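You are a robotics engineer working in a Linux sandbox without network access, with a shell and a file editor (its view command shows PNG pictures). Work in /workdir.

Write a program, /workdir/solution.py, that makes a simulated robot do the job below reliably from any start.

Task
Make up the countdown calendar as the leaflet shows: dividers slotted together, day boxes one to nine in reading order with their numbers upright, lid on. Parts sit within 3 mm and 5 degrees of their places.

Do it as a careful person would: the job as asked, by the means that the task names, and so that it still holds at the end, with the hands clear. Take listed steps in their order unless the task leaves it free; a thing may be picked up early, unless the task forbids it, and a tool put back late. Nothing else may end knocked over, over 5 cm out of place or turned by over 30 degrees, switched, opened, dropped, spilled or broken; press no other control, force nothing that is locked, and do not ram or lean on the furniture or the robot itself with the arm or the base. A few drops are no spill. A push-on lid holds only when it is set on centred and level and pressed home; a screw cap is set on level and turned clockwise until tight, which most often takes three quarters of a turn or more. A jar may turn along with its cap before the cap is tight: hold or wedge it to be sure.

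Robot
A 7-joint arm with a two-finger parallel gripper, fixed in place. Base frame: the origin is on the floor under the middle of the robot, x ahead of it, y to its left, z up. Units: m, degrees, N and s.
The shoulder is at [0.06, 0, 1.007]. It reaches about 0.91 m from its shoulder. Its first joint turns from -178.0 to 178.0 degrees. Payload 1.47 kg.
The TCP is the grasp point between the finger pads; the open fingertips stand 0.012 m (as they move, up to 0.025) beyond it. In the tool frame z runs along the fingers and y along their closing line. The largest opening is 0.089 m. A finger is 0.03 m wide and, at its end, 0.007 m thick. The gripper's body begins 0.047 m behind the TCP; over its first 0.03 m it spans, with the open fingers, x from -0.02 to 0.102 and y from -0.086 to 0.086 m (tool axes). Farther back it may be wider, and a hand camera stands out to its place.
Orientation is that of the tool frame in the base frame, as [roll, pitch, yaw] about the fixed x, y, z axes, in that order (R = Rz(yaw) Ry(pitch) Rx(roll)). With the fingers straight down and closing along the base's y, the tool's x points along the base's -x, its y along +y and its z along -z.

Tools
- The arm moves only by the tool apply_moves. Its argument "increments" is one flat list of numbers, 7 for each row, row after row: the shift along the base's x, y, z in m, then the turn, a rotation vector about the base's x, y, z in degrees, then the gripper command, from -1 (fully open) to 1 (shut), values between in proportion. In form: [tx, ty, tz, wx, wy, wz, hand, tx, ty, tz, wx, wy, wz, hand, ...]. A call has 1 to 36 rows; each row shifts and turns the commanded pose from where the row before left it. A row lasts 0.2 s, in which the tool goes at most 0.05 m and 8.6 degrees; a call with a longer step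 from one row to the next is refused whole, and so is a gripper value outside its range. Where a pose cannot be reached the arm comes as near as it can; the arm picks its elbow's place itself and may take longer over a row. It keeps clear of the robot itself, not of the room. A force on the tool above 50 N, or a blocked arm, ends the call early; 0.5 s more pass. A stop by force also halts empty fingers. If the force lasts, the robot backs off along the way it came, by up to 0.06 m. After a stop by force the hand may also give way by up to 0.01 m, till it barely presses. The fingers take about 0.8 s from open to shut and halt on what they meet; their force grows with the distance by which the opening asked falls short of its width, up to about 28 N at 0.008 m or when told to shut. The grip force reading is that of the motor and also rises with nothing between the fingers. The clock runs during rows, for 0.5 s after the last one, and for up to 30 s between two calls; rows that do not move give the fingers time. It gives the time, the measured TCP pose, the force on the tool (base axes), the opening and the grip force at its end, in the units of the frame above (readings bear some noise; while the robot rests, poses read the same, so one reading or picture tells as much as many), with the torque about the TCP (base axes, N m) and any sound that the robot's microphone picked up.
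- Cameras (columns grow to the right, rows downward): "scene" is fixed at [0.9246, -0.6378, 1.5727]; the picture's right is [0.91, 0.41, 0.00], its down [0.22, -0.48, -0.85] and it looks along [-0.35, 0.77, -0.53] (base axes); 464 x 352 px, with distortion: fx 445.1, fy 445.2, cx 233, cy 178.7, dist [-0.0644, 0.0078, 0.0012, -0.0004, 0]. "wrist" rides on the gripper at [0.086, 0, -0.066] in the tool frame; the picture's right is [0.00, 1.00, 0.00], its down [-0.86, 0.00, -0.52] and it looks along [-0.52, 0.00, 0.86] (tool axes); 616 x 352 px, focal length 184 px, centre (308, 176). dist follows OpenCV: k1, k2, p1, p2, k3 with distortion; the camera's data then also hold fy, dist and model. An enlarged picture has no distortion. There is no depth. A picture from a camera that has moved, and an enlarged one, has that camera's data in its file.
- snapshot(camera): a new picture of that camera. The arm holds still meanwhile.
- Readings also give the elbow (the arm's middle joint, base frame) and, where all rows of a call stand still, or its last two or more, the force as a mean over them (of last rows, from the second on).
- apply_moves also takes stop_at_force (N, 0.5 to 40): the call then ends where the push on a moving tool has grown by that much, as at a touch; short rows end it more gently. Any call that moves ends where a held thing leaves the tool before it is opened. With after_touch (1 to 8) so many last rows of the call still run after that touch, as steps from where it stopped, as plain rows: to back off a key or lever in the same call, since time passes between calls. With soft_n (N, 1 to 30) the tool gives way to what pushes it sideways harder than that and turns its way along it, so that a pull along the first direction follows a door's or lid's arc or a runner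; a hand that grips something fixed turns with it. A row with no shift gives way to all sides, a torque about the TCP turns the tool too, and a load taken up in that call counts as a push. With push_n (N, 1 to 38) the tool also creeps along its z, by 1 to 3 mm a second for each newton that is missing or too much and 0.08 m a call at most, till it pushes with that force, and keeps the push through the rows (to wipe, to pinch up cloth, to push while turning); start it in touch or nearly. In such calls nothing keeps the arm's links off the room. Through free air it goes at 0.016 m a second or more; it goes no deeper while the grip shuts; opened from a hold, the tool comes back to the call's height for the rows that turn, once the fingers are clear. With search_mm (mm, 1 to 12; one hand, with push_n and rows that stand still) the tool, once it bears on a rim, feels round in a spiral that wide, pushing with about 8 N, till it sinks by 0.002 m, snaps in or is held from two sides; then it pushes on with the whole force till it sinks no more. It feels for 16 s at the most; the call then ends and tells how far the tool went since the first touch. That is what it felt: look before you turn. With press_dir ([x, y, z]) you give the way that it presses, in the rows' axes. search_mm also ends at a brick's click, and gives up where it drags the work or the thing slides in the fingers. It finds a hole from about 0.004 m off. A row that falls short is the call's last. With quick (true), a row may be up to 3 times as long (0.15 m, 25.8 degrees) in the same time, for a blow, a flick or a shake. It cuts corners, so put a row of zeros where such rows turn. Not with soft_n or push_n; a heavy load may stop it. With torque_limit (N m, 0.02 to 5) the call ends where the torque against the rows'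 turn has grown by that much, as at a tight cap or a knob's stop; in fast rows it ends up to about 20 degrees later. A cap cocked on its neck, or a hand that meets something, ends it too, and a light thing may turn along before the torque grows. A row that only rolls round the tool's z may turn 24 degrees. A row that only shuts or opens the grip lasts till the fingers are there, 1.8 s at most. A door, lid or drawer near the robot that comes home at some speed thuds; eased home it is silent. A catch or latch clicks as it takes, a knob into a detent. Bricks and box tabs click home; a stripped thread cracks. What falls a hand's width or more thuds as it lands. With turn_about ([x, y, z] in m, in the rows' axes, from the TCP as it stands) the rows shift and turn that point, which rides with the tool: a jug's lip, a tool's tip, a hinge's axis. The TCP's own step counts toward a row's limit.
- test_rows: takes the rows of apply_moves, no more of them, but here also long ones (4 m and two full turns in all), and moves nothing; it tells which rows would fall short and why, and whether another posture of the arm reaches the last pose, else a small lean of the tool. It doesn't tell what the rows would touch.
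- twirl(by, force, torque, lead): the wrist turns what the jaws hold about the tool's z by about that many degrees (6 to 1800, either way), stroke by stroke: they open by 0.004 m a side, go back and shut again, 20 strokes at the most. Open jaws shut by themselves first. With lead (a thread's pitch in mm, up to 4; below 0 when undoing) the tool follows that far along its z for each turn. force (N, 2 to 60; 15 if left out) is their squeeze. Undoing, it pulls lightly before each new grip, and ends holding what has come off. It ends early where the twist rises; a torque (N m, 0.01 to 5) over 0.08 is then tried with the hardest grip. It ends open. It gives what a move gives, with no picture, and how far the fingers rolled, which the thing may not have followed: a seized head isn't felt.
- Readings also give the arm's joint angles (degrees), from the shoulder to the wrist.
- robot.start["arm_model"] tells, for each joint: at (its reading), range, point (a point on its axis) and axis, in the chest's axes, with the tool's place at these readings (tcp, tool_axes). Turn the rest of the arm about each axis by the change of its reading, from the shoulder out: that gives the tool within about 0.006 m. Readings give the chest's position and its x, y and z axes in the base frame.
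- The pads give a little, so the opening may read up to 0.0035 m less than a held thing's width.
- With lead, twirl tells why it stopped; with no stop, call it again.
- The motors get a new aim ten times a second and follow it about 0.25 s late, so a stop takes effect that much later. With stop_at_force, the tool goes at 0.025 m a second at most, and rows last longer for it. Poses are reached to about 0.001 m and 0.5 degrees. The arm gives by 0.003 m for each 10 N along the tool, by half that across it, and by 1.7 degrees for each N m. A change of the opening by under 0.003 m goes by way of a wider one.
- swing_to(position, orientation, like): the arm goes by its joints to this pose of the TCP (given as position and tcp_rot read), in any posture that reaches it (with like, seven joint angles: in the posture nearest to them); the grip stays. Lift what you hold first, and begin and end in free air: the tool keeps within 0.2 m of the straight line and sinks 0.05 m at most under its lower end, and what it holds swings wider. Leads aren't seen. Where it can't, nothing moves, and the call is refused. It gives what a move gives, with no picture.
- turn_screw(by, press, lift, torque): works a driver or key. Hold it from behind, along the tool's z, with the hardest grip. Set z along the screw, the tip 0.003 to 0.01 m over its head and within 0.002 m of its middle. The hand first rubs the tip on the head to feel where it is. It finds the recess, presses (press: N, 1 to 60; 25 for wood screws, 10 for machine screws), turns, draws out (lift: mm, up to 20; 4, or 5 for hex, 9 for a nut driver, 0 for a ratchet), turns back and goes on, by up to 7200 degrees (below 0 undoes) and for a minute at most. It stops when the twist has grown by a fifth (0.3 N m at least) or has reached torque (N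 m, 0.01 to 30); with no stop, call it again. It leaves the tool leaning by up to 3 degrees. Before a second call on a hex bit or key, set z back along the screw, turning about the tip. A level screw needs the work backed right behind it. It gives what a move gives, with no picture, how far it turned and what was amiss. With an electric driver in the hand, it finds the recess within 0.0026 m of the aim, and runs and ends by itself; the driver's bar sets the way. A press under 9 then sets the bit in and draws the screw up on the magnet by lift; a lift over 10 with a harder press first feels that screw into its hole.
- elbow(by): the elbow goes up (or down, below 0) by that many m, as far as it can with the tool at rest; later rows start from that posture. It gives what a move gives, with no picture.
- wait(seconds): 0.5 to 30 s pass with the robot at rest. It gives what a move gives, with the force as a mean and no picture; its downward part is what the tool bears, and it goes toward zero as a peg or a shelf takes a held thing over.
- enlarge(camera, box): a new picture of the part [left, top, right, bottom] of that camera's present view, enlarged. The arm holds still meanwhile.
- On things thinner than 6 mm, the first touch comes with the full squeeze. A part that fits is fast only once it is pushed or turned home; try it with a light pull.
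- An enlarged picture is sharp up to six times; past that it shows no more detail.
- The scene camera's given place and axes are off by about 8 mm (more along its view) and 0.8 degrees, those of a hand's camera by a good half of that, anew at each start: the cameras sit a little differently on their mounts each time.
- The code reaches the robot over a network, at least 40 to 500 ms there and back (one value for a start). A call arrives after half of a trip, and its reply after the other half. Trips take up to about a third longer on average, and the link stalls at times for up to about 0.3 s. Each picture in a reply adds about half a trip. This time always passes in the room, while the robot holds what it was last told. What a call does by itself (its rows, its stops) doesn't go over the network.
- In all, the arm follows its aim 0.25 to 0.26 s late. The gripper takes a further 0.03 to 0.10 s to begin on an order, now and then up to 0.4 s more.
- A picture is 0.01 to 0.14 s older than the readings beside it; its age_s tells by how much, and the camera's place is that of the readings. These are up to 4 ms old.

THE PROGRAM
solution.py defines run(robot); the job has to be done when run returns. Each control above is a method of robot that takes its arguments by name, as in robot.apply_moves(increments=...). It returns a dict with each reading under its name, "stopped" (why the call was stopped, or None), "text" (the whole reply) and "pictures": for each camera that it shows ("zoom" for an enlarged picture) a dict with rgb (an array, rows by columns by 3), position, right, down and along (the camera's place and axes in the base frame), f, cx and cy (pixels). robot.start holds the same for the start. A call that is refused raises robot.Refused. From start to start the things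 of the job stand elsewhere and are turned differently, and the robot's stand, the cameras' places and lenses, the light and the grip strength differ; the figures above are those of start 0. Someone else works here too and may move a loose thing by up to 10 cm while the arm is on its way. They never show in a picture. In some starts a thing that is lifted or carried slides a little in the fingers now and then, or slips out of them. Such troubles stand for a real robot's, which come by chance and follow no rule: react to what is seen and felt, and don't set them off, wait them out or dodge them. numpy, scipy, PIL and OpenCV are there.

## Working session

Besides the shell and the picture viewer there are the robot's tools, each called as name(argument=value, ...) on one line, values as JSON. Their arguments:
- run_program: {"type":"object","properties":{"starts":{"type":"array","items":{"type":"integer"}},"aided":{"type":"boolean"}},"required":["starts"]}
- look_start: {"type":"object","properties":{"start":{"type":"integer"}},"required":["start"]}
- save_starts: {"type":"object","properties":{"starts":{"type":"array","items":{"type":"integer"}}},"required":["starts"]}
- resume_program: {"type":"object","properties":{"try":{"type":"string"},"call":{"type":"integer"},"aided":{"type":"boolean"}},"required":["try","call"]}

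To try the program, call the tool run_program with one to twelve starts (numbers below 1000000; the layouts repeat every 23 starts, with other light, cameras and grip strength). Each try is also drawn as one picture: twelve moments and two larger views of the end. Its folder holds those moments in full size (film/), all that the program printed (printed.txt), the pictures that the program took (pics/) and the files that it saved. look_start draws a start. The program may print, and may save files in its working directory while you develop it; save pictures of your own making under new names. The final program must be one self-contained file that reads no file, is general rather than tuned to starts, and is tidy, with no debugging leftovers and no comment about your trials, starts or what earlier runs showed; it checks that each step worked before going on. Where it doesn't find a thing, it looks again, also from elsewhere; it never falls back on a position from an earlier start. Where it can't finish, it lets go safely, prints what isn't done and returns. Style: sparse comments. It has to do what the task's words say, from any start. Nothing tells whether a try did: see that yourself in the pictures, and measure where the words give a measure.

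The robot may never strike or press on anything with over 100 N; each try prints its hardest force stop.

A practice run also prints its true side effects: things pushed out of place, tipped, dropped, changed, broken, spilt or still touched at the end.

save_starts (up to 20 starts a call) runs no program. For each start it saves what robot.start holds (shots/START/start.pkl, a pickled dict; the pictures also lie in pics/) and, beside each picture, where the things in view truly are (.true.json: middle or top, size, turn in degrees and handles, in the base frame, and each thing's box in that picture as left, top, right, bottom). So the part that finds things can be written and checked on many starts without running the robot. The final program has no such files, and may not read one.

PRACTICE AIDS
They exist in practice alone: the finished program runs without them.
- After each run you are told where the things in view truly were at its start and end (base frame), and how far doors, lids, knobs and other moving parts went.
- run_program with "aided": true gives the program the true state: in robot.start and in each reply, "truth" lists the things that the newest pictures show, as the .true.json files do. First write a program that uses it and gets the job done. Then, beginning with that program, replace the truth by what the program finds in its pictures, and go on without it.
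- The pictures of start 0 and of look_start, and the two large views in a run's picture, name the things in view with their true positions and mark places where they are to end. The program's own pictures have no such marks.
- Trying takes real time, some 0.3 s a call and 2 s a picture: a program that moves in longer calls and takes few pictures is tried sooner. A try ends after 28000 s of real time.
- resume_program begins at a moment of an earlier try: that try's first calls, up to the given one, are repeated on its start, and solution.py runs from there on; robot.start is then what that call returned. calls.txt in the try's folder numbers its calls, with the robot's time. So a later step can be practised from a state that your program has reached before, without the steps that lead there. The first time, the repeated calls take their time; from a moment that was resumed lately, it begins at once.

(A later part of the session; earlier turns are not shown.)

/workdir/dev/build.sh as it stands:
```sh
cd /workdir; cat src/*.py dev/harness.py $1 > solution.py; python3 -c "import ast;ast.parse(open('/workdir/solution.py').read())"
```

```bash
cd /workdir && cat src/20_edges.py src/30_case.py src/52_loose.py
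```

```text
def line(a, b, step):
    """Points along a segment, each with its direction."""
    a, b = np.array(a, float), np.array(b, float)
    n = max(int(np.linalg.norm(b - a) / step), 1)
    return np.hstack([a + (np.arange(n)[:, None] + 0.5) / n * (b - a), np.tile(unit(b - a), (n, 1))])


def square(half, z, step, gap=0.0):
    """Edge points of a square, anticlockwise from above."""
    side = line([-half + gap, -half, z], [half - gap, -half, z], step)
    return np.vstack([np.hstack([side[:, :3] @ rz(a).T, side[:, 3:] @ rz(a).T]) for a in (0, 90, 180, 270)])


def placed(pose, edges):
    return np.hstack([pose(edges[:, :3]), edges[:, 3:] @ pose.R.T])


def across(view, edges):
    """Pixels of edge points, and unit normals that point to the left of each edge as the camera sees it."""
    uv = view.project(edges[:, :3])
    along = unit(view.project(edges[:, :3] + 1e-4 * edges[:, 3:]) - uv)
    return uv, np.stack([along[:, 1], -along[:, 0]], -1)


def profiles(view, uv, normal, reach, image=None, spread=1.5):
    """The picture along each normal in half-pixel steps, averaged a little along the edge."""
    steps = np.arange(-np.ceil(reach * 2), np.ceil(reach * 2) + 1) / 2
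    along = np.stack([-normal[:, 1], normal[:, 0]], -1)
    grid = uv[:, None] + steps[None, :, None] * normal[:, None]
    return steps, sum(view.sample(grid + s * spread * along[:, None], image) for s in (-1, -0.5, 0, 0.5, 1)) / 5


def slope(profile):
    """Change per pixel along the profiles, smoothed."""
    kernel = np.array([-1, -3, -4, 0, 4, 3, 1], np.float32) / 13
    padded = np.concatenate([profile[:, :1]] * 3 + [profile] + [profile[:, -1:]] * 3, 1)
    return sum(k * padded[:, i:i + profile.shape[1]] for i, k in enumerate(kernel) if k)


def peaks(steps, strength, reach, fits=1.0):
    """Offset and worth of the best local maximum in each row; nearer ones and those that fit are preferred."""
    middle = strength[:, 1:-1]
    worth = (strength * fits)[:, 1:-1]
    top = (middle >= strength[:, :-2]) & (middle >= strength[:, 2:]) & (np.abs(steps[1:-1]) <= reach)
    i = np.argmax(np.where(top, worth * np.exp(-0.7 * (steps[1:-1] / reach) ** 2), -1e9), 1)
    rows = np.arange(len(strength))
    a, b, c = (strength[rows, i + k] for k in (0, 1, 2))
    offset = steps[i + 1] + np.clip(0.25 * (a - c) / np.minimum(a - 2 * b + c, -1e-6), -0.5, 0.5)
    return offset, np.where(top.any(1), worth[rows, i], 0)


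def solve(residuals, n, scale, prior=None, rounds=6):
    """Robust Gauss-Newton from zero. residuals(x) gives errors and weights; prior gives each unknown's spread."""
    x = np.zeros(n)
    stiffness = np.zeros(n) + 1e-9 if prior is None else 1 / np.asarray(prior, float) ** 2
    r0, weight = residuals(x)
    J = np.column_stack([(residuals(x + 0.01 * e)[0] - r0) / 0.01 for e in np.eye(n)])
    for k in range(rounds):
        r = r0 + J @ x
        w = weight / (1 + (r / (scale * max(3 - k, 1))) ** 2) ** 2
        x = -np.linalg.solve((J.T * w) @ J + np.diag(stiffness), (J.T * w) @ r0)
    return x, r0 + J @ x


class Plan:
    """A grid on a level plane, for looking at pictures from straight above."""

    def __init__(self, frame, half_x, half_y, step):
        self.frame, self.step = frame, step
        self.middle = np.array([round(half_x / step), round(half_y / step)])
        x, y = np.meshgrid(*(np.arange(-m, m + 1) * step for m in self.middle))
        self.points = frame(np.stack([x, y, 0 * x], -1))

    def of(self, view):
        """The picture laid on the grid, and where it is valid."""
        uv = view.project(self.points)
        blur = 0.45 * self.step / max(view.pixel_size(self.frame.p), 1e-5)
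        image = cv2.GaussianBlur(view.rgb, (0, 0), min(blur, 6)) if blur > 0.6 else view.rgb
        valid = view.inside(uv, 1)
        if view.tool is not None:
            coarse = self.points[::3, ::3]
            hidden = hidden_by_hand(view, coarse.reshape(-1, 3)).reshape(coarse.shape[:2])
            hidden = cv2.dilate(hidden.astype(np.uint8), np.ones((3, 3), np.uint8))
            valid &= hidden.repeat(3, 0).repeat(3, 1)[:valid.shape[0], :valid.shape[1]] == 0
        return view.sample(uv, image), valid

    def point(self, column, row):
        return self.frame([*((np.array([column, row]) - self.middle) * self.step), 0])

    def turned(self, image, angle):
        """The image on this grid turned about its middle, and a function from its pixels to points."""
        R = rz(angle)[:2, :2]
        M = np.column_stack([R, self.middle - R @ self.middle])
        out = cv2.warpAffine(image, M, image.shape[1::-1], flags=cv2.INTER_LINEAR | cv2.WARP_INVERSE_MAP)
        return out, lambda column, row: self.point(*(M @ [column, row, 1]))


def shifted(image, dx, dy):
    return cv2.warpAffine(image, np.array([[1, 0, -dx], [0, 1, -dy]], float), image.shape[1::-1])


def best_pixel(score):
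    _, value, _, where = cv2.minMaxLoc(score.astype(np.float32))
    return value, where


def tint(rgb):
    """Colour without brightness: red against green, and blue against both."""
    log = np.log(np.asarray(rgb, np.float32) + 8)
    return np.stack([log[..., 0] - log[..., 1], log[..., 2] - (log[..., 0] + log[..., 1]) / 2], -1)


class Paint:
    """Tells how much a colour is like that of one part."""

    def __init__(self, tint, tolerance):
        self.tint, self.tolerance = np.asarray(tint), tolerance

    def __call__(self, rgb):
        rgb = np.asarray(rgb, np.float32)
        level = rgb.max(-1, keepdims=True)
        shade = np.exp([self.tint[0] / 2, -self.tint[0] / 2, self.tint[1]])
        shade = shade / shade.max()
        # Very bright light clips the strongest channel, and dim light dulls the colour.
        glare = np.clip(rgb[..., np.argsort(shade)[1], None] / np.sort(shade)[1], 255, 400)
        expected = np.where(level > 248, np.minimum(shade * glare, 255), shade * (level + 8) - 8)
        expected = np.maximum(expected, 8 * shade)
        distance = np.linalg.norm(tint(rgb) - tint(expected), axis=-1)
        return (1 / (1 + (distance / self.tolerance) ** 4) * np.clip(level[..., 0] / 12 - 0.7, 0, 1)).astype(np.float32)


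def ring(step, inner, outer):
    n = int(outer / step) + 1
    radius = np.hypot(*np.mgrid[-n:n + 1, -n:n + 1]) * step
    kernel = ((radius >= inner) & (radius <= outer)).astype(np.float32)
    return kernel / kernel.sum()


def corners(half_x, half_y, low, high):
    return np.array([[x, y, z] for x in (-half_x, half_x) for y in (-half_y, half_y) for z in (low, high)])


class Marks:
    """Edge points of a model, matched with where a picture shows them."""

    def __init__(self, view, points, uv, normal, weight):
        self.view, self.points, self.uv, self.normal, self.weight = view, points, uv, normal, weight

    def errors(self, pose):
        """In millimetres."""
        pixels = ((self.view.project(pose(self.points)) - self.uv) * self.normal).sum(1)
        return pixels * self.view.pixel_size(pose.p) * 1000


def fit_pose(match, pose, reaches, prior, axes=np.eye(3)):
    """Refines a pose on edges. match(pose, reach) gives Marks; prior is in mm and degrees about the axes."""
    for reach in reaches:
        marks = match(pose, reach)
        weight = np.concatenate([m.weight for m in marks])
        if len(weight) < 8:
            return pose, 0.0

        def changed(x):
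            return pose.moved(axes @ x[:3] / 1000, axes @ x[3:])

        def residuals(x):
            trial = changed(x)
            return np.concatenate([m.errors(trial) for m in marks]), weight

        x, errors = solve(residuals, 6, 400 * reach, prior)
        pose = changed(x)
    return pose, float(np.mean(np.minimum(weight, 1) / (1 + (errors / (500 * reaches[-1])) ** 2)))


# The case's frame lies in the middle of its rim, with the label toward -y.
RIM_OUT, RIM_IN, LINER_IN = 0.083, 0.078, 0.074
CASE_HEIGHT, CASE_DEPTH, LINER_DROP, PITCH = 0.062, 0.054, 0.006, 0.050
BOARD_HALF, BOARD_THICK = (0.39, 0.16), 0.008


def find_board(views, z, shoulder):
    """The board's pose, y pointing away from the robot, and the share of it that shows green."""
    plan = Plan(Pose([shoulder[0], shoulder[1], z]), 1.1, 1.1, 0.008)
    green, seen = 0.0, 0.0
    for view in views:
        image, valid = plan.of(view)
        t = tint(image)
        green = green + valid * ((t[..., 0] < -0.10) & (np.abs(t[..., 1]) < 0.35))
        seen = seen + valid
    votes = np.where(green > 0, 1.0, -0.25 * (seen > 0)).astype(np.float32)
    size = tuple(int(2 * half / plan.step) | 1 for half in BOARD_HALF)
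    found = []
    for angle in range(0, 180, 2):
        image, point = plan.turned(votes, angle)
        value, where = best_pixel(cv2.blur(image, size, borderType=cv2.BORDER_CONSTANT))
        found.append((value, angle, point(*where)))
    value, angle, middle = max(found, key=lambda f: f[0])
    if rz(angle)[:, 1] @ (middle - shoulder) < 0:
        angle += 180
    return Pose(middle, rz(angle)), value


def spot_case(view, near, spread, angles, heights):
    """Looks for the rim's bright square. Returns a score and a pose."""
    best = (-1.0, near)
    step = 0.002
    band, side, length = 0.0055 / step, (RIM_OUT + RIM_IN) / 2 / step, int(0.14 / step) | 1
    for dz in heights:
        centre = view.cam.p + (near.p - view.cam.p) * (1 - dz / (view.cam.p[2] - near.p[2]))
        plan = Plan(Pose(centre, near.R), spread + 0.125, spread + 0.125, step)
        image, valid = plan.of(view)
        layers = np.dstack([np.log(image[..., 2] + 10), valid]).astype(np.float32)
        for angle in angles:
            both, point = plan.turned(layers, angle)
            light, ok = both[..., 0], both[..., 1] > 0.99
            sides = []
            for dx, dy in ((1, 0), (0, 1)):
                a, b = (light - shifted(light, s * band * dx, s * band * dy) for s in (1, -1))
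                ridge = np.where(ok, np.clip(np.minimum(a, b), -0.1, 0.3), 0.03).astype(np.float32)
                ridge = cv2.blur(ridge, (1, length) if dx else (length, 1))
                sides += [shifted(ridge, s * side * dx, s * side * dy) for s in (1, -1)]
            sides = np.sort(sides, 0)
            value, where = best_pixel((sides[0] + 2 * sides[1] + sides[2]) / 4)
            if value > best[0]:
                best = (value, Pose(point(*where), near.R @ rz(angle)))
    return best


def rim_marks(view, case, reach, hidden=None):
    points, places, normals, weights = [], [], [], []
    pixels = max(reach / view.pixel_size(case.p), 1.2)
    for half, sign in ((RIM_OUT, 1), (RIM_IN, -1)):
        model = square(half, 0, 0.003, 0.006)
        edges = placed(case, model)
        uv, normal = across(view, edges)
        steps, profile = profiles(view, uv, normal, pixels + 2)
        offset, height = peaks(steps, sign * slope(profile[..., 2]), pixels)
        ok = view.inside(uv, 3) & ~hidden_by_hand(view, edges[:, :3])
        if hidden is not None:
            ok &= ~hidden(edges[:, :3])
        points.append(model[ok, :3])
        places.append((uv + offset[:, None] * normal)[ok])
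        normals.append(normal[ok])
        weights.append(np.clip(height[ok] / 8, 0, 1))
    return Marks(view, *map(np.concatenate, (points, places, normals, weights)))


def fit_case(view, case, prior=(3, 3, 0.5, 0.02, 0.02, 2), hidden=None):
    return fit_pose(lambda pose, reach: [rim_marks(view, pose, reach, hidden)], case,
                    (0.003, 0.002, 0.0012, 0.001), prior)


def calibrate(views, mount, case):
    """The camera's true mount and the case's pose, from pictures of the rim taken with the hand turned many ways."""
    marks = []
    for view in views:
        _, pose = spot_case(view, case, 0.035, (-3, -1, 1, 3), np.arange(-0.02, 0.021, 0.005))
        pose, support = fit_case(view, pose, (5, 5, 5, 1, 1, 2))
        if support > 0.45:
            marks.append(rim_marks(view, pose, 0.001))
    if len(marks) < 4:
        raise Trouble("the case's rim was not seen often enough to calibrate the camera")
    weight = np.concatenate([m.weight for m in marks])

    def changed(x):
        return mount @ Pose(x[:3] / 1000, turn(x[3:6])), case.moved(x[6:9] / 1000, [0, 0, x[9]])

    def residuals(x):
        trial_mount, trial_case = changed(x)
        for m in marks:
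            m.view.cam = m.view.tool @ trial_mount
        return np.concatenate([m.errors(trial_case) for m in marks]), weight

    for scale in (10, 3, 1, 0.4, 0.4):
        x, errors = solve(residuals, 10, scale, [10] * 3 + [2] * 3 + [20] * 3 + [5])
        mount, case = changed(x)
    for view in views:
        view.cam = view.tool @ mount
    return mount, case, float(np.median(np.abs(errors)))


def rim_white(views, case):
    """The colour of white in this light."""
    points = case(square((RIM_OUT + RIM_IN) / 2, 0, 0.004)[:, :3])
    colours = []
    for view in views:
        uv = view.project(points)
        colours.append(view.sample(uv[view.inside(uv) & ~hidden_by_hand(view, points)]))
    colours = np.vstack(colours)
    level = colours.max(1)
    return np.median(tint(colours[level <= max(240, np.percentile(level, 15))]), 0)


def label_share(view, case, white):
    """The share of the case's front wall that shows red."""
    x, z = np.meshgrid(np.linspace(-0.062, 0.062, 32), np.linspace(-0.044, -0.016, 8))
    points = case(np.column_stack([x.ravel(), np.full(x.size, -RIM_OUT), z.ravel()]))
    colour = tint(view.sample(view.project(points))) - white
    return float(np.mean((colour[:, 0] > 0.4) & (colour[:, 0] > -0.9 * colour[:, 1])))


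# A loose divider is described by a frame in its middle, with x along it and y across its thickness.
CARD_MIDDLE = Pose(-CARD_HEIGHT / 2 * UP)


def straight_edges(view, paint, near):
    """Long straight edges with the paint on one side: the rays to the two ends of each."""
    found = cv2.createLineSegmentDetector().detect((16 * np.sqrt(view.rgb[..., 0])).astype(np.uint8))[0]
    ends = np.zeros((0, 2, 2)) if found is None else found.reshape(-1, 2, 2)
    ends = ends[np.linalg.norm(ends[:, 1] - ends[:, 0], axis=1) * view.pixel_size(near) > 0.025]
    beside = 2.5 * unit(ends[:, 1] - ends[:, 0])[:, ::-1] * [1, -1]
    points = np.linspace(ends[:, 0], ends[:, 1], 9)
    like = np.maximum(*(paint(view.sample(points + s * beside)).mean(0) for s in (1, -1)))
    return unit(view.on_plane(ends[like > 0.4], near[2] - 0.1) - view.cam.p)


def lines_in_space(views, paint, near):
    """The middles and directions of the lines on which the straight edges of two pictures could lie."""
    middles, directions = [], []
    for (a, rays_a), (b, rays_b) in combinations([(view.cam.p, straight_edges(view, paint, near)) for view in views], 2):
        rays_a, rays_b = rays_a[:, None], rays_b[None]
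        plane_a, plane_b = (unit(np.cross(rays[..., :1, :], rays[..., 1:, :])) for rays in (rays_a, rays_b))
        crossing = np.cross(plane_a, plane_b)
        ends_a = a + rays_a * ((plane_b @ (b - a)) / (rays_a * plane_b).sum(-1))[..., None]
        ends_b = b + rays_b * ((plane_a @ (a - b)) / (rays_b * plane_a).sum(-1))[..., None]
        along_a, along_b = ((ends * unit(crossing)).sum(-1) for ends in (ends_a, ends_b))
        low, high = np.maximum(along_a.min(-1), along_b.min(-1)), np.minimum(along_a.max(-1), along_b.max(-1))
        direction = unit(crossing[..., 0, :])
        middle = ends_a[..., 0, :] + ((low + high) / 2 - along_a[..., 0])[..., None] * direction
        ok = (high - low > 0.02) & (np.linalg.norm(crossing[..., 0, :], axis=-1) > 0.1)
        ok &= (np.abs(middle - near) < [0.17, 0.17, 0.09]).all(-1)
        middles.append(middle[ok])
        directions.append(direction[ok])
    return np.vstack(middles), np.vstack(directions)


def card_judge(views, paint):
    """A function that rates many plates at once: sharp edges all round, and even paint within."""
    layers = []
    for view in views:
        image = cv2.GaussianBlur(np.sqrt(view.rgb + 10), (0, 0), 1)
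        dx, dy = (cv2.Sobel(image, -1, *order) / 8 for order in ((1, 0), (0, 1)))
        layers.append(np.dstack([(dx * dx).sum(-1), (dx * dy).sum(-1), (dy * dy).sum(-1), paint(view.rgb)]))

    def judge(middles, along, up, reach, with_ends):
        def at(x, z):
            return middles[:, None] + x[:, None] * along[:, None] + z[:, None] * up[:, None]

        x, z = (np.ravel(g) for g in np.meshgrid(np.linspace(-reach, reach, 12), [-CARD_HEIGHT / 2, CARD_HEIGHT / 2]))
        sides = [(at(x, z), along)]
        if with_ends:
            sides.append((at(np.repeat([-CARD_HALF, CARD_HALF], 4), np.tile(np.linspace(-0.012, 0.012, 4), 2)), up))
        total = 0.0
        for view, layer in zip(views, layers):
            xx, _, yy, like = view.sample(view.project(at(x, 0.4 * z)), layer).T
            facing = np.abs((np.cross(along, up) * unit(view.cam.p - middles)).sum(1))
            even = (like / (1 + (xx + yy) / 0.02 * np.minimum(facing / 0.6, 1) ** 4)).mean(0)
            for (points, way), weight in zip(sides, (1, 0.5)):
                uv = view.project(points)
                u, v = unit(view.project(points + 1e-3 * way[:, None]) - uv).T
                xx, xy, yy, _ = view.sample(uv, layer).T
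                sharp = np.sqrt(np.maximum(xx * v * v - 2 * xy * u * v + yy * u * u, 0))
                skew = np.sqrt(np.maximum(xx * u * u + 2 * xy * u * v + yy * v * v, 0))
                total = total + weight * even * (np.tanh((sharp - 2 * skew).clip(0) / 0.3) * view.inside(uv).T).mean(0)
        return total / len(views)

    return judge


def plate_marks(view, plate, reach, paint):
    eye = plate.inv()(view.cam.p)
    rim = np.array([[-1, 0, -1], [1, 0, -1], [1, 0, 1], [-1, 0, 1]]) * [CARD_HALF, 0, CARD_HEIGHT / 2]
    rim = rim[::-1] if eye[1] > 0 else rim
    model = np.vstack([line(rim[i - 1], rim[i], 0.004 if i % 2 else 0.0015)[1:-1] for i in range(4)])
    outward = np.cross(model[:, 3:], [0, np.sign(eye[1]), 0])
    model[:, 1] = -np.sign(eye[1] * ((eye - model[:, :3]) * outward).sum(1)) * CARD_THICK / 2
    edges = placed(plate, model)
    uv, normal = across(view, edges)
    pixels = max(reach / view.pixel_size(plate.p), 1.2)
    steps, profile = profiles(view, uv, normal, pixels + 3)
    contrast = np.linalg.norm(slope(profile), axis=-1) / np.sqrt(profile.mean(-1) + 20)
    like = np.pad(paint(profile), ((0, 0), (0, 4)), mode="edge")[:, 4:]
    offset, height = peaks(steps, np.sqrt(contrast), pixels, like)
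    ok = view.inside(uv, 3) & ~hidden_by_hand(view, edges[:, :3])
    return Marks(view, model[ok, :3], (uv + offset[:, None] * normal)[ok], normal[ok], np.clip(height[ok] / 0.6, 0, 1))


def slot_signs(views, plate):
    """How plainly two slots cut into the plate's upper edge."""
    x, z = np.meshgrid([-PITCH / 2, PITCH / 2], np.linspace(0.004, 0.012, 5))
    signs = []
    for view in views:
        left, *middle, right = (view.sample(view.project(plate(np.stack([x + dx, 0 * x, z], -1))))
                                for dx in (-0.005, -0.001, 0, 0.001, 0.005))
        apart = np.max([np.minimum(*(np.linalg.norm(m - beside, axis=-1) for beside in (left, right))) for m in middle], 0)
        signs.append(np.tanh(apart / np.sqrt(left.mean(-1) + 20) / 2).mean(0))
    return float(np.sort(signs, 0)[-2:].mean(0).min())


def fit_loose_card(views, card, kind, white):
    """A divider in any attitude. Returns its pose and the support that it has; the slots tell its top from its bottom."""
    paint = card_paint(kind, white, 0.22)
    plate, support = fit_pose(lambda pose, reach: [plate_marks(view, pose, reach, paint) for view in views],
                              card @ CARD_MIDDLE, (0.003, 0.002, 0.0012, 0.001), (3, 3, 3, 3, 3, 3))
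    over = Pose(R=turn([180, 0, 0]))
    slots, plate = max(((slot_signs(views, pose), pose) for pose in (plate, plate @ over)), key=lambda f: f[0])
    return (plate @ over if kind == "grey" else plate) @ CARD_MIDDLE.inv(), support * (0.6 + 0.4 * slots)


def plates_on_lines(judge, middles, along, rolls):
    """The few likeliest plates that have a long edge on one of the lines and are rolled about it by one of the angles."""
    level = unit(np.cross(along, UP))
    angles = np.radians(rolls)[:, None, None]
    ups = np.cos(angles) * level + np.sin(angles) * np.cross(along, level)
    scores = np.array([judge(middles + CARD_HEIGHT / 2 * up, along, up, 0.03, False) for up in ups])
    best = np.argsort(-scores.max(0))[:60]
    along, up = along[best], ups[scores.argmax(0)[best], best]
    middles = middles[best] + CARD_HEIGHT / 2 * up + np.arange(-0.066, 0.067, 0.0015)[:, None, None] * along
    scores = np.array([judge(middle, along, up, 0.071, True) for middle in middles])
    plates = []
    for i in np.argsort(-scores.max(0)):
        plate = Pose(middles[scores[:, i].argmax(), i], np.column_stack([along[i], np.cross(up[i], along[i]), up[i]]))
        if all(np.linalg.norm(plate.p - other.p) > 0.004 for other in plates):
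            plates.append(plate)
    return plates[:5]


def find_loose_cards(views, kind, white, near):
    """Dividers in any attitude near a point, from pictures taken from several sides; the surest first."""
    paint = card_paint(kind, white, 0.22)
    judge = card_judge(views, paint)
    middles, along = lines_in_space(views, paint, near)
    sectors = [(-25, 25), (25, 155), (155, 205), (205, 335)] if len(middles) else []
    found = [fit_loose_card(views, plate @ CARD_MIDDLE.inv(), kind, white)
             for sector in sectors for plate in plates_on_lines(judge, middles, along, np.arange(*sector, 4))]
    return [card for card, support in sorted(found, key=lambda f: -f[1]) if support > 0.5]
```

```bash
cd /workdir && cat src/40_box.py src/50_card.py src/55_lid.py
```

```text
# A box's frame lies in the middle of its top, with the number toward -y, upright as seen from there.
BOX_HALF, BOX_HEIGHT, BOX_ROUND, KNOB_RADIUS, KNOB_HEIGHT = 0.0228, 0.032, 0.0015, 0.0064, 0.012
KNOB_AT, BOX_MIDDLE = np.array([0, 0.002, 0]), -BOX_HEIGHT / 2 * UP
BOX_TINTS = {1: (1.06, -0.63), 2: (0.0, 0.04), 3: (-0.66, 0.05), 4: (0.17, -1.17), 5: (-0.56, 0.72),
             6: (0.32, -0.04), 7: (-1.09, 0.59), 8: (0.53, -1.18), 9: (0.36, 0.48)}
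BOX_TOLERANCE = {1: 0.28, 2: 0.12, 3: 0.20, 4: 0.22, 5: 0.25, 6: 0.14, 7: 0.28, 8: 0.24, 9: 0.25}
WHITE_BOX, DARK_INK, WOOD_TINT = 2, (2, 4, 6), (0.2, -0.45)


class BoxPaint(Paint):
    def __init__(self, number, white, saturation=1.0):
        super().__init__(white + saturation * np.array(BOX_TINTS[number]), BOX_TOLERANCE[number])
        self.number = number


def spot_box(views, paint, plan, count=3):
    """The likeliest places of a box on this grid, best first, each with its score."""
    total, weight = 0.0, 1e-6
    for view in views:
        image, valid = plan.of(view)
        like = paint(image) * valid
        cover = cv2.filter2D(valid.astype(np.float32), -1, ring(plan.step, 0, 0.022))
        body = cv2.filter2D(like, -1, ring(plan.step, 0.008, 0.021)) / np.maximum(cover, 0.6)
        around = cv2.filter2D(like, -1, ring(plan.step, 0.040, 0.052))
        w = np.clip(cover * 2 - 1, 0, 1) * unit(view.cam.p - plan.points)[..., 2] ** 6
        total, weight = total + w * (body - 1.5 * around), weight + w
    score = (total / (weight + 0.01)).astype(np.float32)
    found = []
    for _ in range(count):
        value, where = best_pixel(score)
        found.append((value, plan.point(*where)))
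        cv2.circle(score, where, int(0.04 / plan.step), -1, -1)
    return found


def box_outline(eye):
    """Edges of a box seen from this point: its outline, the creases within, and the knob's outline.

    The paint lies to the left of each edge."""
    vertex = corners(BOX_HALF - BOX_ROUND, BOX_HALF - BOX_ROUND, BOX_ROUND - BOX_HEIGHT, -BOX_ROUND)
    faces = [(1, 5, 7, 3), (0, 2, 6, 4), (0, 4, 5, 1), (4, 6, 7, 5), (6, 2, 3, 7), (2, 0, 1, 3)]
    sides = {}
    for face in faces:
        a, b, c = vertex[list(face[:3])]
        normal = unit(np.cross(b - a, c - b))
        sides.update({(face[i - 1], face[i]): (normal @ unit(eye - a), normal) for i in range(4)})
    outline, creases = [], [np.zeros((0, 6))]
    for (a, b), (facing, normal) in sides.items():
        along = unit(vertex[b] - vertex[a])
        ends = vertex[[a, b]] + 0.0015 * np.outer([1, -1], along)
        if facing > 0 >= sides[b, a][0]:
            outline.append(line(*ends + BOX_ROUND * unit(np.cross(along, eye - ends[0])), 0.0017))
        elif a < b and min(facing, sides[b, a][0]) > 0.12:
            creases.append(line(*ends + BOX_ROUND * unit(normal + sides[b, a][1]), 0.0025))
    angle = np.radians(np.arange(0, 360, 12))
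    out = np.column_stack([np.cos(angle), np.sin(angle), 0 * angle])
    height = np.where(out @ (eye - KNOB_AT) > KNOB_RADIUS, 0, KNOB_HEIGHT)
    knob = np.hstack([KNOB_AT + KNOB_RADIUS * out + height[:, None] * UP, np.cross(out, UP)])
    return np.vstack(outline), np.vstack(creases), knob if unit(eye)[2] > 0.5 else knob[:0]


def behind_knob(eye, points):
    axis = KNOB_AT + np.linspace(0, KNOB_HEIGHT, 6)[:, None] * UP - eye
    rays = unit(points - eye)
    miss = np.linalg.norm(np.cross(rays[:, None], axis[None]), axis=-1).min(1)
    return (miss < KNOB_RADIUS + 0.0015) & (eye[2] > -0.01)


def box_marks(view, box, reach, paint, hidden=None, knob=True):
    eye = box.inv()(view.cam.p)
    parts = box_outline(eye)
    model = np.vstack(parts)
    kind = np.repeat([0, 1, 2], [len(part) for part in parts])
    edges = placed(box, model)
    uv, normal = across(view, edges)
    ok = view.inside(uv, 3) & ~hidden_by_hand(view, edges[:, :3])
    ok &= np.where(kind == 2, knob, ~behind_knob(eye, model[:, :3]))
    if hidden is not None:
        ok &= ~hidden(edges[:, :3])
    model, kind, uv, normal = model[ok], kind[ok], uv[ok], normal[ok]
    if not ok.any():
        return Marks(view, model[:, :3], uv, normal, np.zeros(0))
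    size = view.pixel_size(box.p)
    pixels = max(reach / size, 1.2)
    steps, profile = profiles(view, uv, normal, pixels + 4, spread=max(1.5, 0.0005 / size))
    contrast = np.linalg.norm(slope(profile), axis=-1) / np.sqrt(profile.mean(-1) + 20)
    like = np.pad(paint(profile), ((0, 0), (6, 6)), mode="edge")
    left, right = like[:, 12:], like[:, :-12]
    fits = np.where(kind[:, None] == 1, np.minimum(left, right) * 0.8, left * (1.15 - right))
    fits = cv2.blur(fits, (7, 1))
    offset, height = peaks(steps, contrast, pixels, fits)
    weight = np.clip(height / 0.25, 0, 1) * np.choose(kind, [1, 0.7, 2])
    return Marks(view, model[:, :3], uv + offset[:, None] * normal, normal, weight)


def fit_box(views, box, paint, prior=(4, 4, 3, 6, 6, 6), reaches=(0.004, 0.0025, 0.0015, 0.001, 0.0007),
            axes=np.eye(3), **options):
    return fit_pose(lambda pose, reach: [box_marks(view, pose, reach, paint, **options) for view in views],
                    box, reaches, prior, axes)


def number_by_colour(view, box, white, depth=0.0):
    colours = view.sample(view.project(box(square(0.016 - depth / 4, -depth, 0.002)[:, :3])))
    return max(BOX_TINTS, key=lambda number: np.median(BoxPaint(number, white)(colours)))


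def ink_by_side(view, box, paint):
    """How much ink lies where the number would be, for each quarter turn of the box."""
    plan = Plan(box, 0.024, 0.024, 0.0004)
    image, valid = plan.of(view)
    light = -np.log(image.max(-1) + 10) if paint.number in DARK_INK else np.log(image.min(-1) + 10)
    ink = np.clip(cv2.morphologyEx(light, cv2.MORPH_TOPHAT, np.ones((13, 13), np.uint8)) / 0.35 - 0.7, 0, 1)
    shares = []
    for quarter in range(4):
        frame = (box @ Pose(R=rz(90 * quarter))).inv()
        points = frame(plan.points.reshape(-1, 3))
        patch = (np.abs(points[:, 0]) < 0.0042) & (np.abs(points[:, 1] + 0.0155) < 0.0055) & valid.ravel()
        patch[patch] = ~behind_knob(frame(view.cam.p), points[patch])
        shares.append(float(ink.ravel()[patch].sum() / max(patch.sum(), 250)))
    return np.array(shares)


def find_box(view, paint, near, spread, **options):
    """An upright or leaning box close to a point on its top. Returns its pose and the support that it has."""
    plan = Plan(Pose(near), spread + 0.04, spread + 0.04, 0.001)
    image, valid = plan.of(view)
    like = (paint(image) - 0.4) * valid
    found = []
    for angle in range(0, 90, 5):
        turned, point = plan.turned(like.astype(np.float32), angle)
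        inner = cv2.blur(turned, (45, 45)) * 45 ** 2
        outer = cv2.blur(turned, (57, 57)) * 57 ** 2 - inner
        score = inner - 0.7 * outer - 2 * cv2.blur(turned, (13, 13)) * 13 ** 2
        value, where = best_pixel(score[30:-30, 30:-30])
        found.append((value, angle, point(where[0] + 30, where[1] + 30)))
    _, angle, middle = max(found, key=lambda f: f[0])
    rough = (5, 5, 2, 0.1, 0.1, 6), (0.005, 0.003, 0.002)
    box, _ = fit_box([view], Pose(middle, rz(angle)), paint, *rough, knob=False, **options)
    box = box @ Pose(R=rz(90 * np.argmax(ink_by_side(view, box, paint))))
    fits = []
    for lean in [np.zeros(3)] + [13 * rz(a)[:, 0] for a in range(0, 360, 60)]:
        start, _ = fit_box([view], box.moved(spin=lean), paint, *rough, **options)
        fits.append(fit_box([view], start, paint, reaches=(0.002, 0.0015, 0.001, 0.0007), **options))
    box, support = max(fits, key=lambda fit: fit[1] - 0.001 * fit[0].tilt)
    ink = ink_by_side(view, box, paint)
    return box, support * (ink[0] > max(0.12, 1.5 * ink[1:].max()))


def climb(score, pose, steps):
    """Shifts and turns a pose about its origin for as long as that raises the score."""
    best = score(pose)
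    for size in steps:
        moves = [(size * e[:3], 2500 * size * e[3:]) for e in np.vstack([np.eye(6), -np.eye(6)])]
        for _ in range(4):
            start = best
            for move in moves:
                trial = pose.moved(*move)
                best, pose = max((best, pose), (score(trial), trial), key=lambda f: f[0])
            if best == start:
                break
    return best, pose


def silhouette(view, points, shrink=1):
    hull = cv2.convexHull((16 * (view.project(points) + 0.5) / shrink - 8).astype(np.int32))
    return cv2.fillConvexPoly(np.zeros(view.size[::-1] // shrink, np.uint8), hull, 1, shift=4)


def find_tumbled_box(views, paint, near, white, case):
    """A box in any attitude, from pictures taken from several sides. Which side bears the number stays open."""
    # Faces in deep shade show no colour, so dark pixels count neither for nor against the box.
    gains = [paint(view.rgb) - 0.4 * np.clip(view.rgb.max(-1) / 30 - 0.6, 0.15, 1) for view in views]
    if paint.number == WHITE_BOX:
        walls = case(corners(RIM_OUT, RIM_OUT, -CASE_HEIGHT, 0))
        gains = [np.where(silhouette(view, walls), np.minimum(gain, -0.02), gain) for view, gain in zip(views, gains)]
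    grid = near + np.mgrid[-0.04:0.04:0.002, -0.04:0.04:0.002, -0.03:0.06:0.002].reshape(3, -1).T
    votes = sum(view.sample(view.project(grid), cv2.GaussianBlur(gain, (0, 0), 0.014 / view.pixel_size(near)))
                for view, gain in zip(views, gains))
    middle = grid[votes.argmax()]
    gains = [cv2.resize(gain, view.size // 2, interpolation=cv2.INTER_AREA) * view.pixel_size(near) ** 2
             for view, gain in zip(views, gains)]
    body = corners(BOX_HALF - 0.0005, BOX_HALF - 0.0005, 0.0005 - BOX_HEIGHT / 2, BOX_HEIGHT / 2 - 0.0005)

    def cover(pose):
        return sum(gain[silhouette(view, pose(body), 2) > 0].sum() for view, gain in zip(views, gains))

    starts = []
    for tilt in range(0, 91, 30):
        attitudes = [rz(azimuth) @ turn([tilt, 0, 0]) @ rz(spin) for spin in range(0, 90, 15)
                     for azimuth in np.arange(0, 360, 15 / max(np.sin(np.radians(tilt)), 0.04))]
        starts += sorted((Pose(middle, R) for R in attitudes), key=cover)[-6 if tilt else -2:]
    starts = sorted((climb(cover, start, (0.004, 0.002, 0.001)) for start in starts), key=lambda f: f[0])[-6:]
    box, support = max((fit_box(views, start @ Pose(-BOX_MIDDLE), paint, knob=False) for _, start in starts),
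                       key=lambda fit: fit[1])
    if number_by_colour(views[0], box, white, BOX_HEIGHT / 2) != paint.number:
        return box, 0.0
    flipped = box @ Pose(2 * BOX_MIDDLE, turn([180, 0, 0]))
    return max((box, flipped), key=lambda pose: sum(knob_signs(view, pose, white) for view in views)), support


def knob_signs(view, box, white):
    """What the picture says for or against a wooden knob on this box's top."""
    eye = box.inv()(view.cam.p)
    if unit(eye)[2] < -0.25:
        return 0.0
    axis = np.linspace(0.7, 1, 4)[:, None] * KNOB_HEIGHT * UP
    side = unit(np.cross(UP, eye))
    knob, left, right = (view.sample(view.project(box(axis + s * 0.012 * side))) for s in (0, 1, -1))
    apart = np.minimum(*(np.linalg.norm(np.log(knob + 10) - np.log(beside + 10), axis=1) for beside in (left, right)))
    return float(np.mean(np.minimum(apart, 0.5) * Paint(white + WOOD_TINT, 0.4)(knob))) - 0.1


# A divider's frame lies in the middle of its top edge, with x along it. The rack's lies level with the top edges.
CARD_HALF, CARD_THICK, CARD_HEIGHT = 0.077, 0.002, 0.034
CARD_TINTS = {"brown": (0.23, -0.40), "grey": (0.0, 0.03)}
RACK_HALF, RACK_TOP, RACK_RAILS = (0.066, 0.076), 0.040, 0.020
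RACK_SLOTS = (-0.06, -0.02, 0.02, 0.06)


def card_paint(kind, white, tolerance=0.16):
    return Paint(white + CARD_TINTS[kind], tolerance)


def rack_blocks(rack, kinds):
    """The base, the rails and the dividers in the rack, each as a pose and its half sizes."""
    blocks = [([0, 0, -RACK_TOP], [*RACK_HALF, RACK_TOP - CARD_HEIGHT - 0.003])]
    blocks += [([x, 0, -RACK_TOP], [0.006, RACK_HALF[1], RACK_RAILS]) for x in (-0.06, 0.06)]
    blocks += [([0, y, -RACK_TOP], [CARD_HALF, 0.003, RACK_TOP]) for y, kind in zip(RACK_SLOTS, kinds) if kind]
    return [(rack @ Pose(middle), np.array(half)) for middle, half in blocks]


def ridge_of(image, width):
    """How much each pixel stands out from those this many rows above and below it."""
    image = image.astype(np.float32)
    above, below = (np.linalg.norm(image - shifted(image, 0, s * width), axis=-1) for s in (1, -1))
    return np.minimum(above, below) / np.sqrt(image.mean(-1) + 20)


def spot_rack(view, board, white, avoid):
    """The rack is a patch of bare wood on the green board, crossed by thin bright lines."""
    plan = Plan(board.raised(RACK_RAILS), 0.46, 0.24, 0.002)
    image, valid = plan.of(view)
    bare = np.clip((tint(image) - white)[..., 0] / 0.12 + 1.3, 0, 1)
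    valid &= np.abs(avoid.inv()(plan.points)[..., :2]).max(-1) > RIM_OUT + 0.005
    layers = np.dstack([(bare - 0.5) * valid, np.log(image[..., 2] + 10)]).astype(np.float32)
    found = []
    for angle in range(0, 180, 3):
        both, point = plan.turned(layers, angle)
        wood, light = both[..., 0], both[..., 1]
        inner = cv2.blur(wood, (61, 69))
        sides = [shifted(cv2.blur(wood, (9, 69)), s * 40, 0) for s in (1, -1)]
        ends = [shifted(cv2.blur(wood, (61, 5)), 0, s * 42) for s in (1, -1)]
        lines = cv2.blur(np.clip(2 * light - shifted(light, 0, 3) - shifted(light, 0, -3), -0.3, 1), (65, 1))
        lines = cv2.dilate(lines, np.ones((69, 1), np.uint8))
        value, where = best_pixel(inner - (sum(sides) + np.minimum(*ends)) / 3 + 0.5 * lines)
        found.append((value, angle, point(*where)))
    value, angle, middle = max(found, key=lambda f: f[0])
    return value, Pose(middle, board.R @ rz(wrap(angle, 180))).raised(RACK_TOP - RACK_RAILS)


def fit_rack(view, near, white, expected):
    """The rack's pose from the dividers of the expected kinds in it, and the kind of divider in each slot."""
    found = []
    for frame in (near, near @ Pose(R=rz(90))):
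        plan = Plan(frame, 0.11, 0.10, 0.0005)
        image, valid = plan.of(view)
        ridge = np.clip(ridge_of(image, 5) / 3, 0, 1) * valid
        layers = [(ridge * card_paint(kind, white)(image)).astype(np.float32) for kind in expected]
        for angle in np.arange(-6, 6.1, 0.5):
            turned, (point, *_) = zip(*(plan.turned(layer, angle) for layer in layers))
            lines = np.max([cv2.blur(layer, (309, 1)) for layer in turned], 0)
            value, where = best_pixel(sum(shifted(lines, 0, int(y / plan.step)) for y in RACK_SLOTS)[150:-150, 180:-180])
            found.append((value, Pose(point(where[0] + 180, where[1] + 150), frame.R @ rz(angle))))
    value, rack = max(found, key=lambda f: f[0])
    kinds = []
    for y in RACK_SLOTS:
        x = np.r_[-0.074:-0.067:8j, 0.067:0.074:8j, -0.02:0.02:8j]
        colours = view.sample(view.project(rack(np.column_stack([x, y + 0 * x, 0 * x]))))
        shares = {kind: np.mean(card_paint(kind, white)(colours)) for kind in CARD_TINTS}
        kind = max(shares, key=shares.get)
        kinds.append(kind if shares[kind] > 0.4 else None)
    return rack, kinds, value


def edge_strip(view, card, x, y):
    """The picture on the plane of a divider's top edge: one row for each y, one column for each x."""
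    grid = np.stack([*np.meshgrid(x, y), np.zeros((len(y), len(x)))], -1)
    uv = view.project(card(grid))
    return view.sample(uv), view.inside(uv, 1)


def card_line(view, card, reach, paint):
    """Marks on the middle line of a divider's top edge."""
    step = 0.00025
    x, y = np.arange(-0.073, 0.073, 0.0005), np.arange(-reach - 0.003, reach + 0.003, step)
    strip, valid = edge_strip(view, card, x, y)
    worth = cv2.blur((np.clip(ridge_of(strip, 9) / 2, 0, 1) * paint(strip) * valid).astype(np.float32), (17, 9))
    worth = worth[12:-12, 4::8]
    model = np.column_stack([x[4::8], np.zeros((worth.shape[1], 2))])
    _, normal = across(view, placed(card, np.hstack([model, np.tile([1, 0, 0], (len(model), 1))])))
    found = card(model + y[12 + worth.argmax(0), None] * [0, 1, 0])
    ok = view.inside(view.project(found)) & ~hidden_by_hand(view, found)
    return Marks(view, model[ok], view.project(found)[ok], normal[ok], np.clip(worth.max(0) / 0.5, 0, 1)[ok])


def card_end(view, card, side, reach, paint):
    """A mark on one end of a divider's top edge."""
    end = np.array([[side * CARD_HALF, 0, 0]])
    ray = card.inv()(view.cam.p) - end[0]
    x = side * (CARD_HALF + np.linalg.norm(ray) / ray[2] * np.arange(-reach - 0.003, reach + 0.003, 0.0001))
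    strip, valid = edge_strip(view, card, x, np.array([-0.0027, -0.0022, -0.0003, 0, 0.0003, 0.0022, 0.0027]))
    middle, beside = strip[2:5].mean(0), strip[[0, 1, 5, 6]].mean(0)
    n = int(np.clip(15000 * view.pixel_size(card(end[0])), 3, 14))
    noise = np.sqrt(middle.mean() + 20)

    def change(values):
        kernel = np.r_[np.ones(n), 0, -np.ones(n)] / n
        return np.linalg.norm([np.convolve(channel, kernel, "same") for channel in values.T], axis=0) / noise

    ridge = np.tanh(np.linalg.norm(middle - beside, axis=1) / noise / 1.5)
    inside = np.convolve(paint(middle) * ridge, np.r_[np.zeros(24), np.ones(21)] / 21, "same") * valid.all(0)
    worth = (np.minimum(change(middle), change(middle - beside)) * inside)[30:-30]
    worth *= np.exp(-0.7 * np.linspace(-1, 1, len(worth)) ** 2)
    uv = view.project(card([[x[30 + worth.argmax()], 0, 0]]))
    normal = unit(view.project(card(end * 1.001)) - view.project(card(end)))
    return Marks(view, end, uv, normal, 8 * np.clip([worth.max() / 0.8], 0, 1) ** 2)


def fit_card(view, card, paint):
    """A divider that stands in the rack, seen from within its own plane."""
    level = 0.01, 0.01, 0.01
    card, _ = fit_pose(lambda pose, reach: [card_line(view, pose, reach, paint)], card,
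                       (0.006, 0.003, 0.0015), (0.01, 5, *level, 3), card.R)

    def match(pose, reach):
        return [card_line(view, pose, 0.0015, paint)] + [card_end(view, pose, side, reach, paint) for side in (1, -1)]

    return fit_pose(match, card, (0.008, 0.003, 0.0015), (5, 1, *level, 1), card.R)


# The lid's frame lies in the middle of the plate's top.
LID_HALF, LID_THICK, LID_KNOB_RADIUS, LID_KNOB_HEIGHT = 0.077, 0.003, 0.0114, 0.022


def richness(rgb, white):
    """How far a colour is from grey; the clear lid lessens that."""
    return np.log(np.linalg.norm(tint(rgb) - white, axis=-1) + 0.08)


def spot_lid(view, near, half_x, half_y, white, avoid=None):
    """Looks for a dulled square with a bright knob in its middle. Returns a score and a pose."""
    step = 0.002
    plan = Plan(near, half_x + 0.115, half_y + 0.115, step)
    image, valid = plan.of(view)
    rich = cv2.medianBlur(richness(image, white).astype(np.float32), 3)
    top, top_valid = Plan(near.raised(LID_KNOB_HEIGHT), half_x + 0.115, half_y + 0.115, step).of(view)
    light = np.log(top[..., 0] + 10) * Paint(white + (0.13, -0.33), 0.3)(top) ** 0.1
    knob = cv2.filter2D(light, -1, ring(step, 0, 0.009)) - cv2.filter2D(light, -1, ring(step, 0.013, 0.018))
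    knob = cv2.dilate(np.clip(knob, -0.2, 0.3) * top_valid, np.ones((3, 3), np.uint8))
    if avoid is not None:
        knob[np.abs(avoid.inv()(plan.points)[..., :2]).max(-1) < RIM_OUT + 0.04] = -1
    layers = np.dstack([rich, valid, knob]).astype(np.float32)
    side, length = LID_HALF / step, int(0.144 / step) | 1
    best = (-1.0, near)
    for angle in range(0, 90, 3):
        turned, point = plan.turned(layers, angle)
        rich, ok = turned[..., 0], cv2.erode(turned[..., 1], np.ones((5, 5), np.uint8)) > 0.99
        sides = []
        for dx, dy in ((1, 0), (0, 1)):
            change = shifted(rich, 2 * dx, 2 * dy) - shifted(rich, -2 * dx, -2 * dy)
            for s in (1, -1):
                edge = np.where(ok, np.clip(s * change, -0.15, 0.25), 0.02).astype(np.float32)
                sides.append(shifted(cv2.blur(edge, (1, length) if dx else (length, 1)), s * side * dx, s * side * dy))
        sides = np.sort(sides, 0)
        value, where = best_pixel((sides[0] + 2 * sides[1] + sides[2] + sides[3]) / 5 + 0.5 * turned[..., 2])
        if value > best[0]:
            best = (value, Pose(point(*where), near.R @ rz(angle)))
    return best


def lid_marks(view, lid, reach, white):
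    model = square(LID_HALF, 0, 0.002, 0.004)
    edges = placed(lid, model)
    uv, normal = across(view, edges)
    ok = view.inside(uv, 4) & ~hidden_by_hand(view, edges[:, :3])
    model, uv, normal = model[ok], uv[ok], normal[ok]
    if not ok.any():
        return Marks(view, model[:, :3], uv, normal, np.zeros(0))
    if not hasattr(view, "plain"):
        view.plain = cv2.medianBlur(view.rgb, 5)
    pixels = max(reach / view.pixel_size(lid.p), 1.5)
    steps, profile = profiles(view, uv, normal, pixels + 5, view.plain, spread=3)
    rich = richness(profile, white)
    wide = np.pad(rich, ((0, 0), (7, 7)), mode="edge")
    lasting = np.clip((wide[:, :-14] - wide[:, 14:]) / 0.12, 0, 1)
    contrast = np.linalg.norm(slope(profile), axis=-1) / np.sqrt(profile.mean(-1) + 20)
    offset, height = peaks(steps, contrast, pixels, lasting)
    return Marks(view, model[:, :3], uv + offset[:, None] * normal, normal, np.clip(height / 0.15, 0, 1))


def spot_knob(view, lid):
    """The lid shifted so that its knob lies on the nearest bright disc."""
    plan = Plan(lid.raised(LID_KNOB_HEIGHT), 0.03, 0.03, 0.0005)
    light = np.log(plan.of(view)[0][..., 0] + 10)
    inner, outer = (cv2.filter2D(light, -1, ring(plan.step, *radii)) for radii in ((0.008, 0.011), (0.0124, 0.0145)))
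    _, (column, row) = best_pixel((inner - outer)[30:-30, 30:-30])
    return Pose(plan.point(column + 30, row + 30) - LID_KNOB_HEIGHT * UP, lid.R)


def knob_marks(view, lid, reach):
    out = np.array([rz(angle)[:, 0] for angle in range(0, 360, 8)])
    model = np.hstack([LID_KNOB_RADIUS * out + LID_KNOB_HEIGHT * UP, np.cross(UP, out)])
    edges = placed(lid, model)
    uv, normal = across(view, edges)
    pixels = max(reach / view.pixel_size(lid.p), 1.2)
    steps, profile = profiles(view, uv, normal, pixels + 2, spread=0.7)
    offset, height = peaks(steps, slope(profile[..., 0]), pixels)
    weight = np.clip(height / 6, 0, 1) * ~hidden_by_hand(view, edges[:, :3])
    return Marks(view, model[:, :3], uv + offset[:, None] * normal, normal, weight)


def fit_lid(views, lid, white):
    """The place comes from the knob and the turn from the plate's faint edges. Returns the support of each."""
    level = 0.001, 0.001, 0.001
    if len(views) > 1:
        knobs = [spot_knob(view, lid).raised(LID_KNOB_HEIGHT).p for view in views]
        rays = np.column_stack([unit(knobs[0] - views[0].cam.p), unit(views[1].cam.p - knobs[1])])
        along = np.linalg.solve(rays.T @ rays + 0.002 * np.eye(2), rays.T @ (knobs[1] - knobs[0]))[0]
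        lid = lid.raised(np.clip(along, -0.008, 0.008) * rays[2, 0])
    lid, knob_support = fit_pose(lambda pose, reach: [knob_marks(view, pose, reach) for view in views],
                                 spot_knob(views[0], lid), (0.002, 0.0015, 0.0015), (2, 2, 0.1 * len(views) ** 2, *level))
    plate, edge_support = fit_pose(lambda pose, reach: [lid_marks(view, pose, reach, white) for view in views], lid,
                                   (0.005, 0.003, 0.002, 0.0012, 0.001), (0.3, 0.3, 0.3, 0.1, 0.1, 2))
    return Pose(lid.p, rz(plate.yaw)), knob_support, edge_support
```

```bash
cd /workdir && cp -r src /tmp/src_026 && sh dev/build.sh && cat dev/stats.py && ls runs | tail -5
```

```text
import sys,re,glob,numpy as np
np.set_printoptions(precision=2,suppress=True)
pat=sys.argv[1]; kind=sys.argv[2]
E={}; n=c=0; first=0
for f in sorted(glob.glob(f'/workdir/runs/{pat}/log.txt')):
    part=None
    for l in open(f):
        l=l.strip()
        if l.startswith('=='): part=l[3:l.index(' call')]; fresh=True
        if not part or kind not in part: continue
        w=l.split()[0]; tag=f.split('/')[-2][4:]+' '+part[-9:]
        m=re.search(r'ERR \[(\S+) (\S+) (\S+)\] yaw (\S+) tilt (\S+)/(\S+) sup (\S+)',l)
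        if m:
            v=np.array([float(x) for x in m.groups()]); e=np.r_[v[:4],v[4]-v[5]]
            if np.abs(e[:2]).max()>1.7 or abs(e[2])>2.2 or abs(e[3])>1.6 or abs(e[4])>2.5: print(tag,l[:140])
            else: E.setdefault(w,[]).append(e)
        m=re.match(r'in_hand change \[(\S+) (\S+) (\S+)\] \[(\S+) (\S+) (\S+)\]',l)
        if m and (abs(float(m[3]))>2 or abs(float(m[5]))>2.5 or abs(float(m[1]))>2): print(tag,'SLIDE',l[:110])
        if w=='insert':
            n+=1; c+='CAUGHT' in l
            if 'CAUGHT' in l and fresh: print(tag,l[7:100])
            fresh=False
        if 'None' in l and w in('in_hand','confirm') or 'RAISED' in l or 'seated False' in l or w in('!!','~~'): print(tag,l[:120])
print('inserts',n,'caught',c)
for k,v in E.items(): print(k,len(v),'mean',np.mean(v,0),'sd',np.std(v,0))
024_start8
025_start10
025_start12
025_start5
026_start12
```

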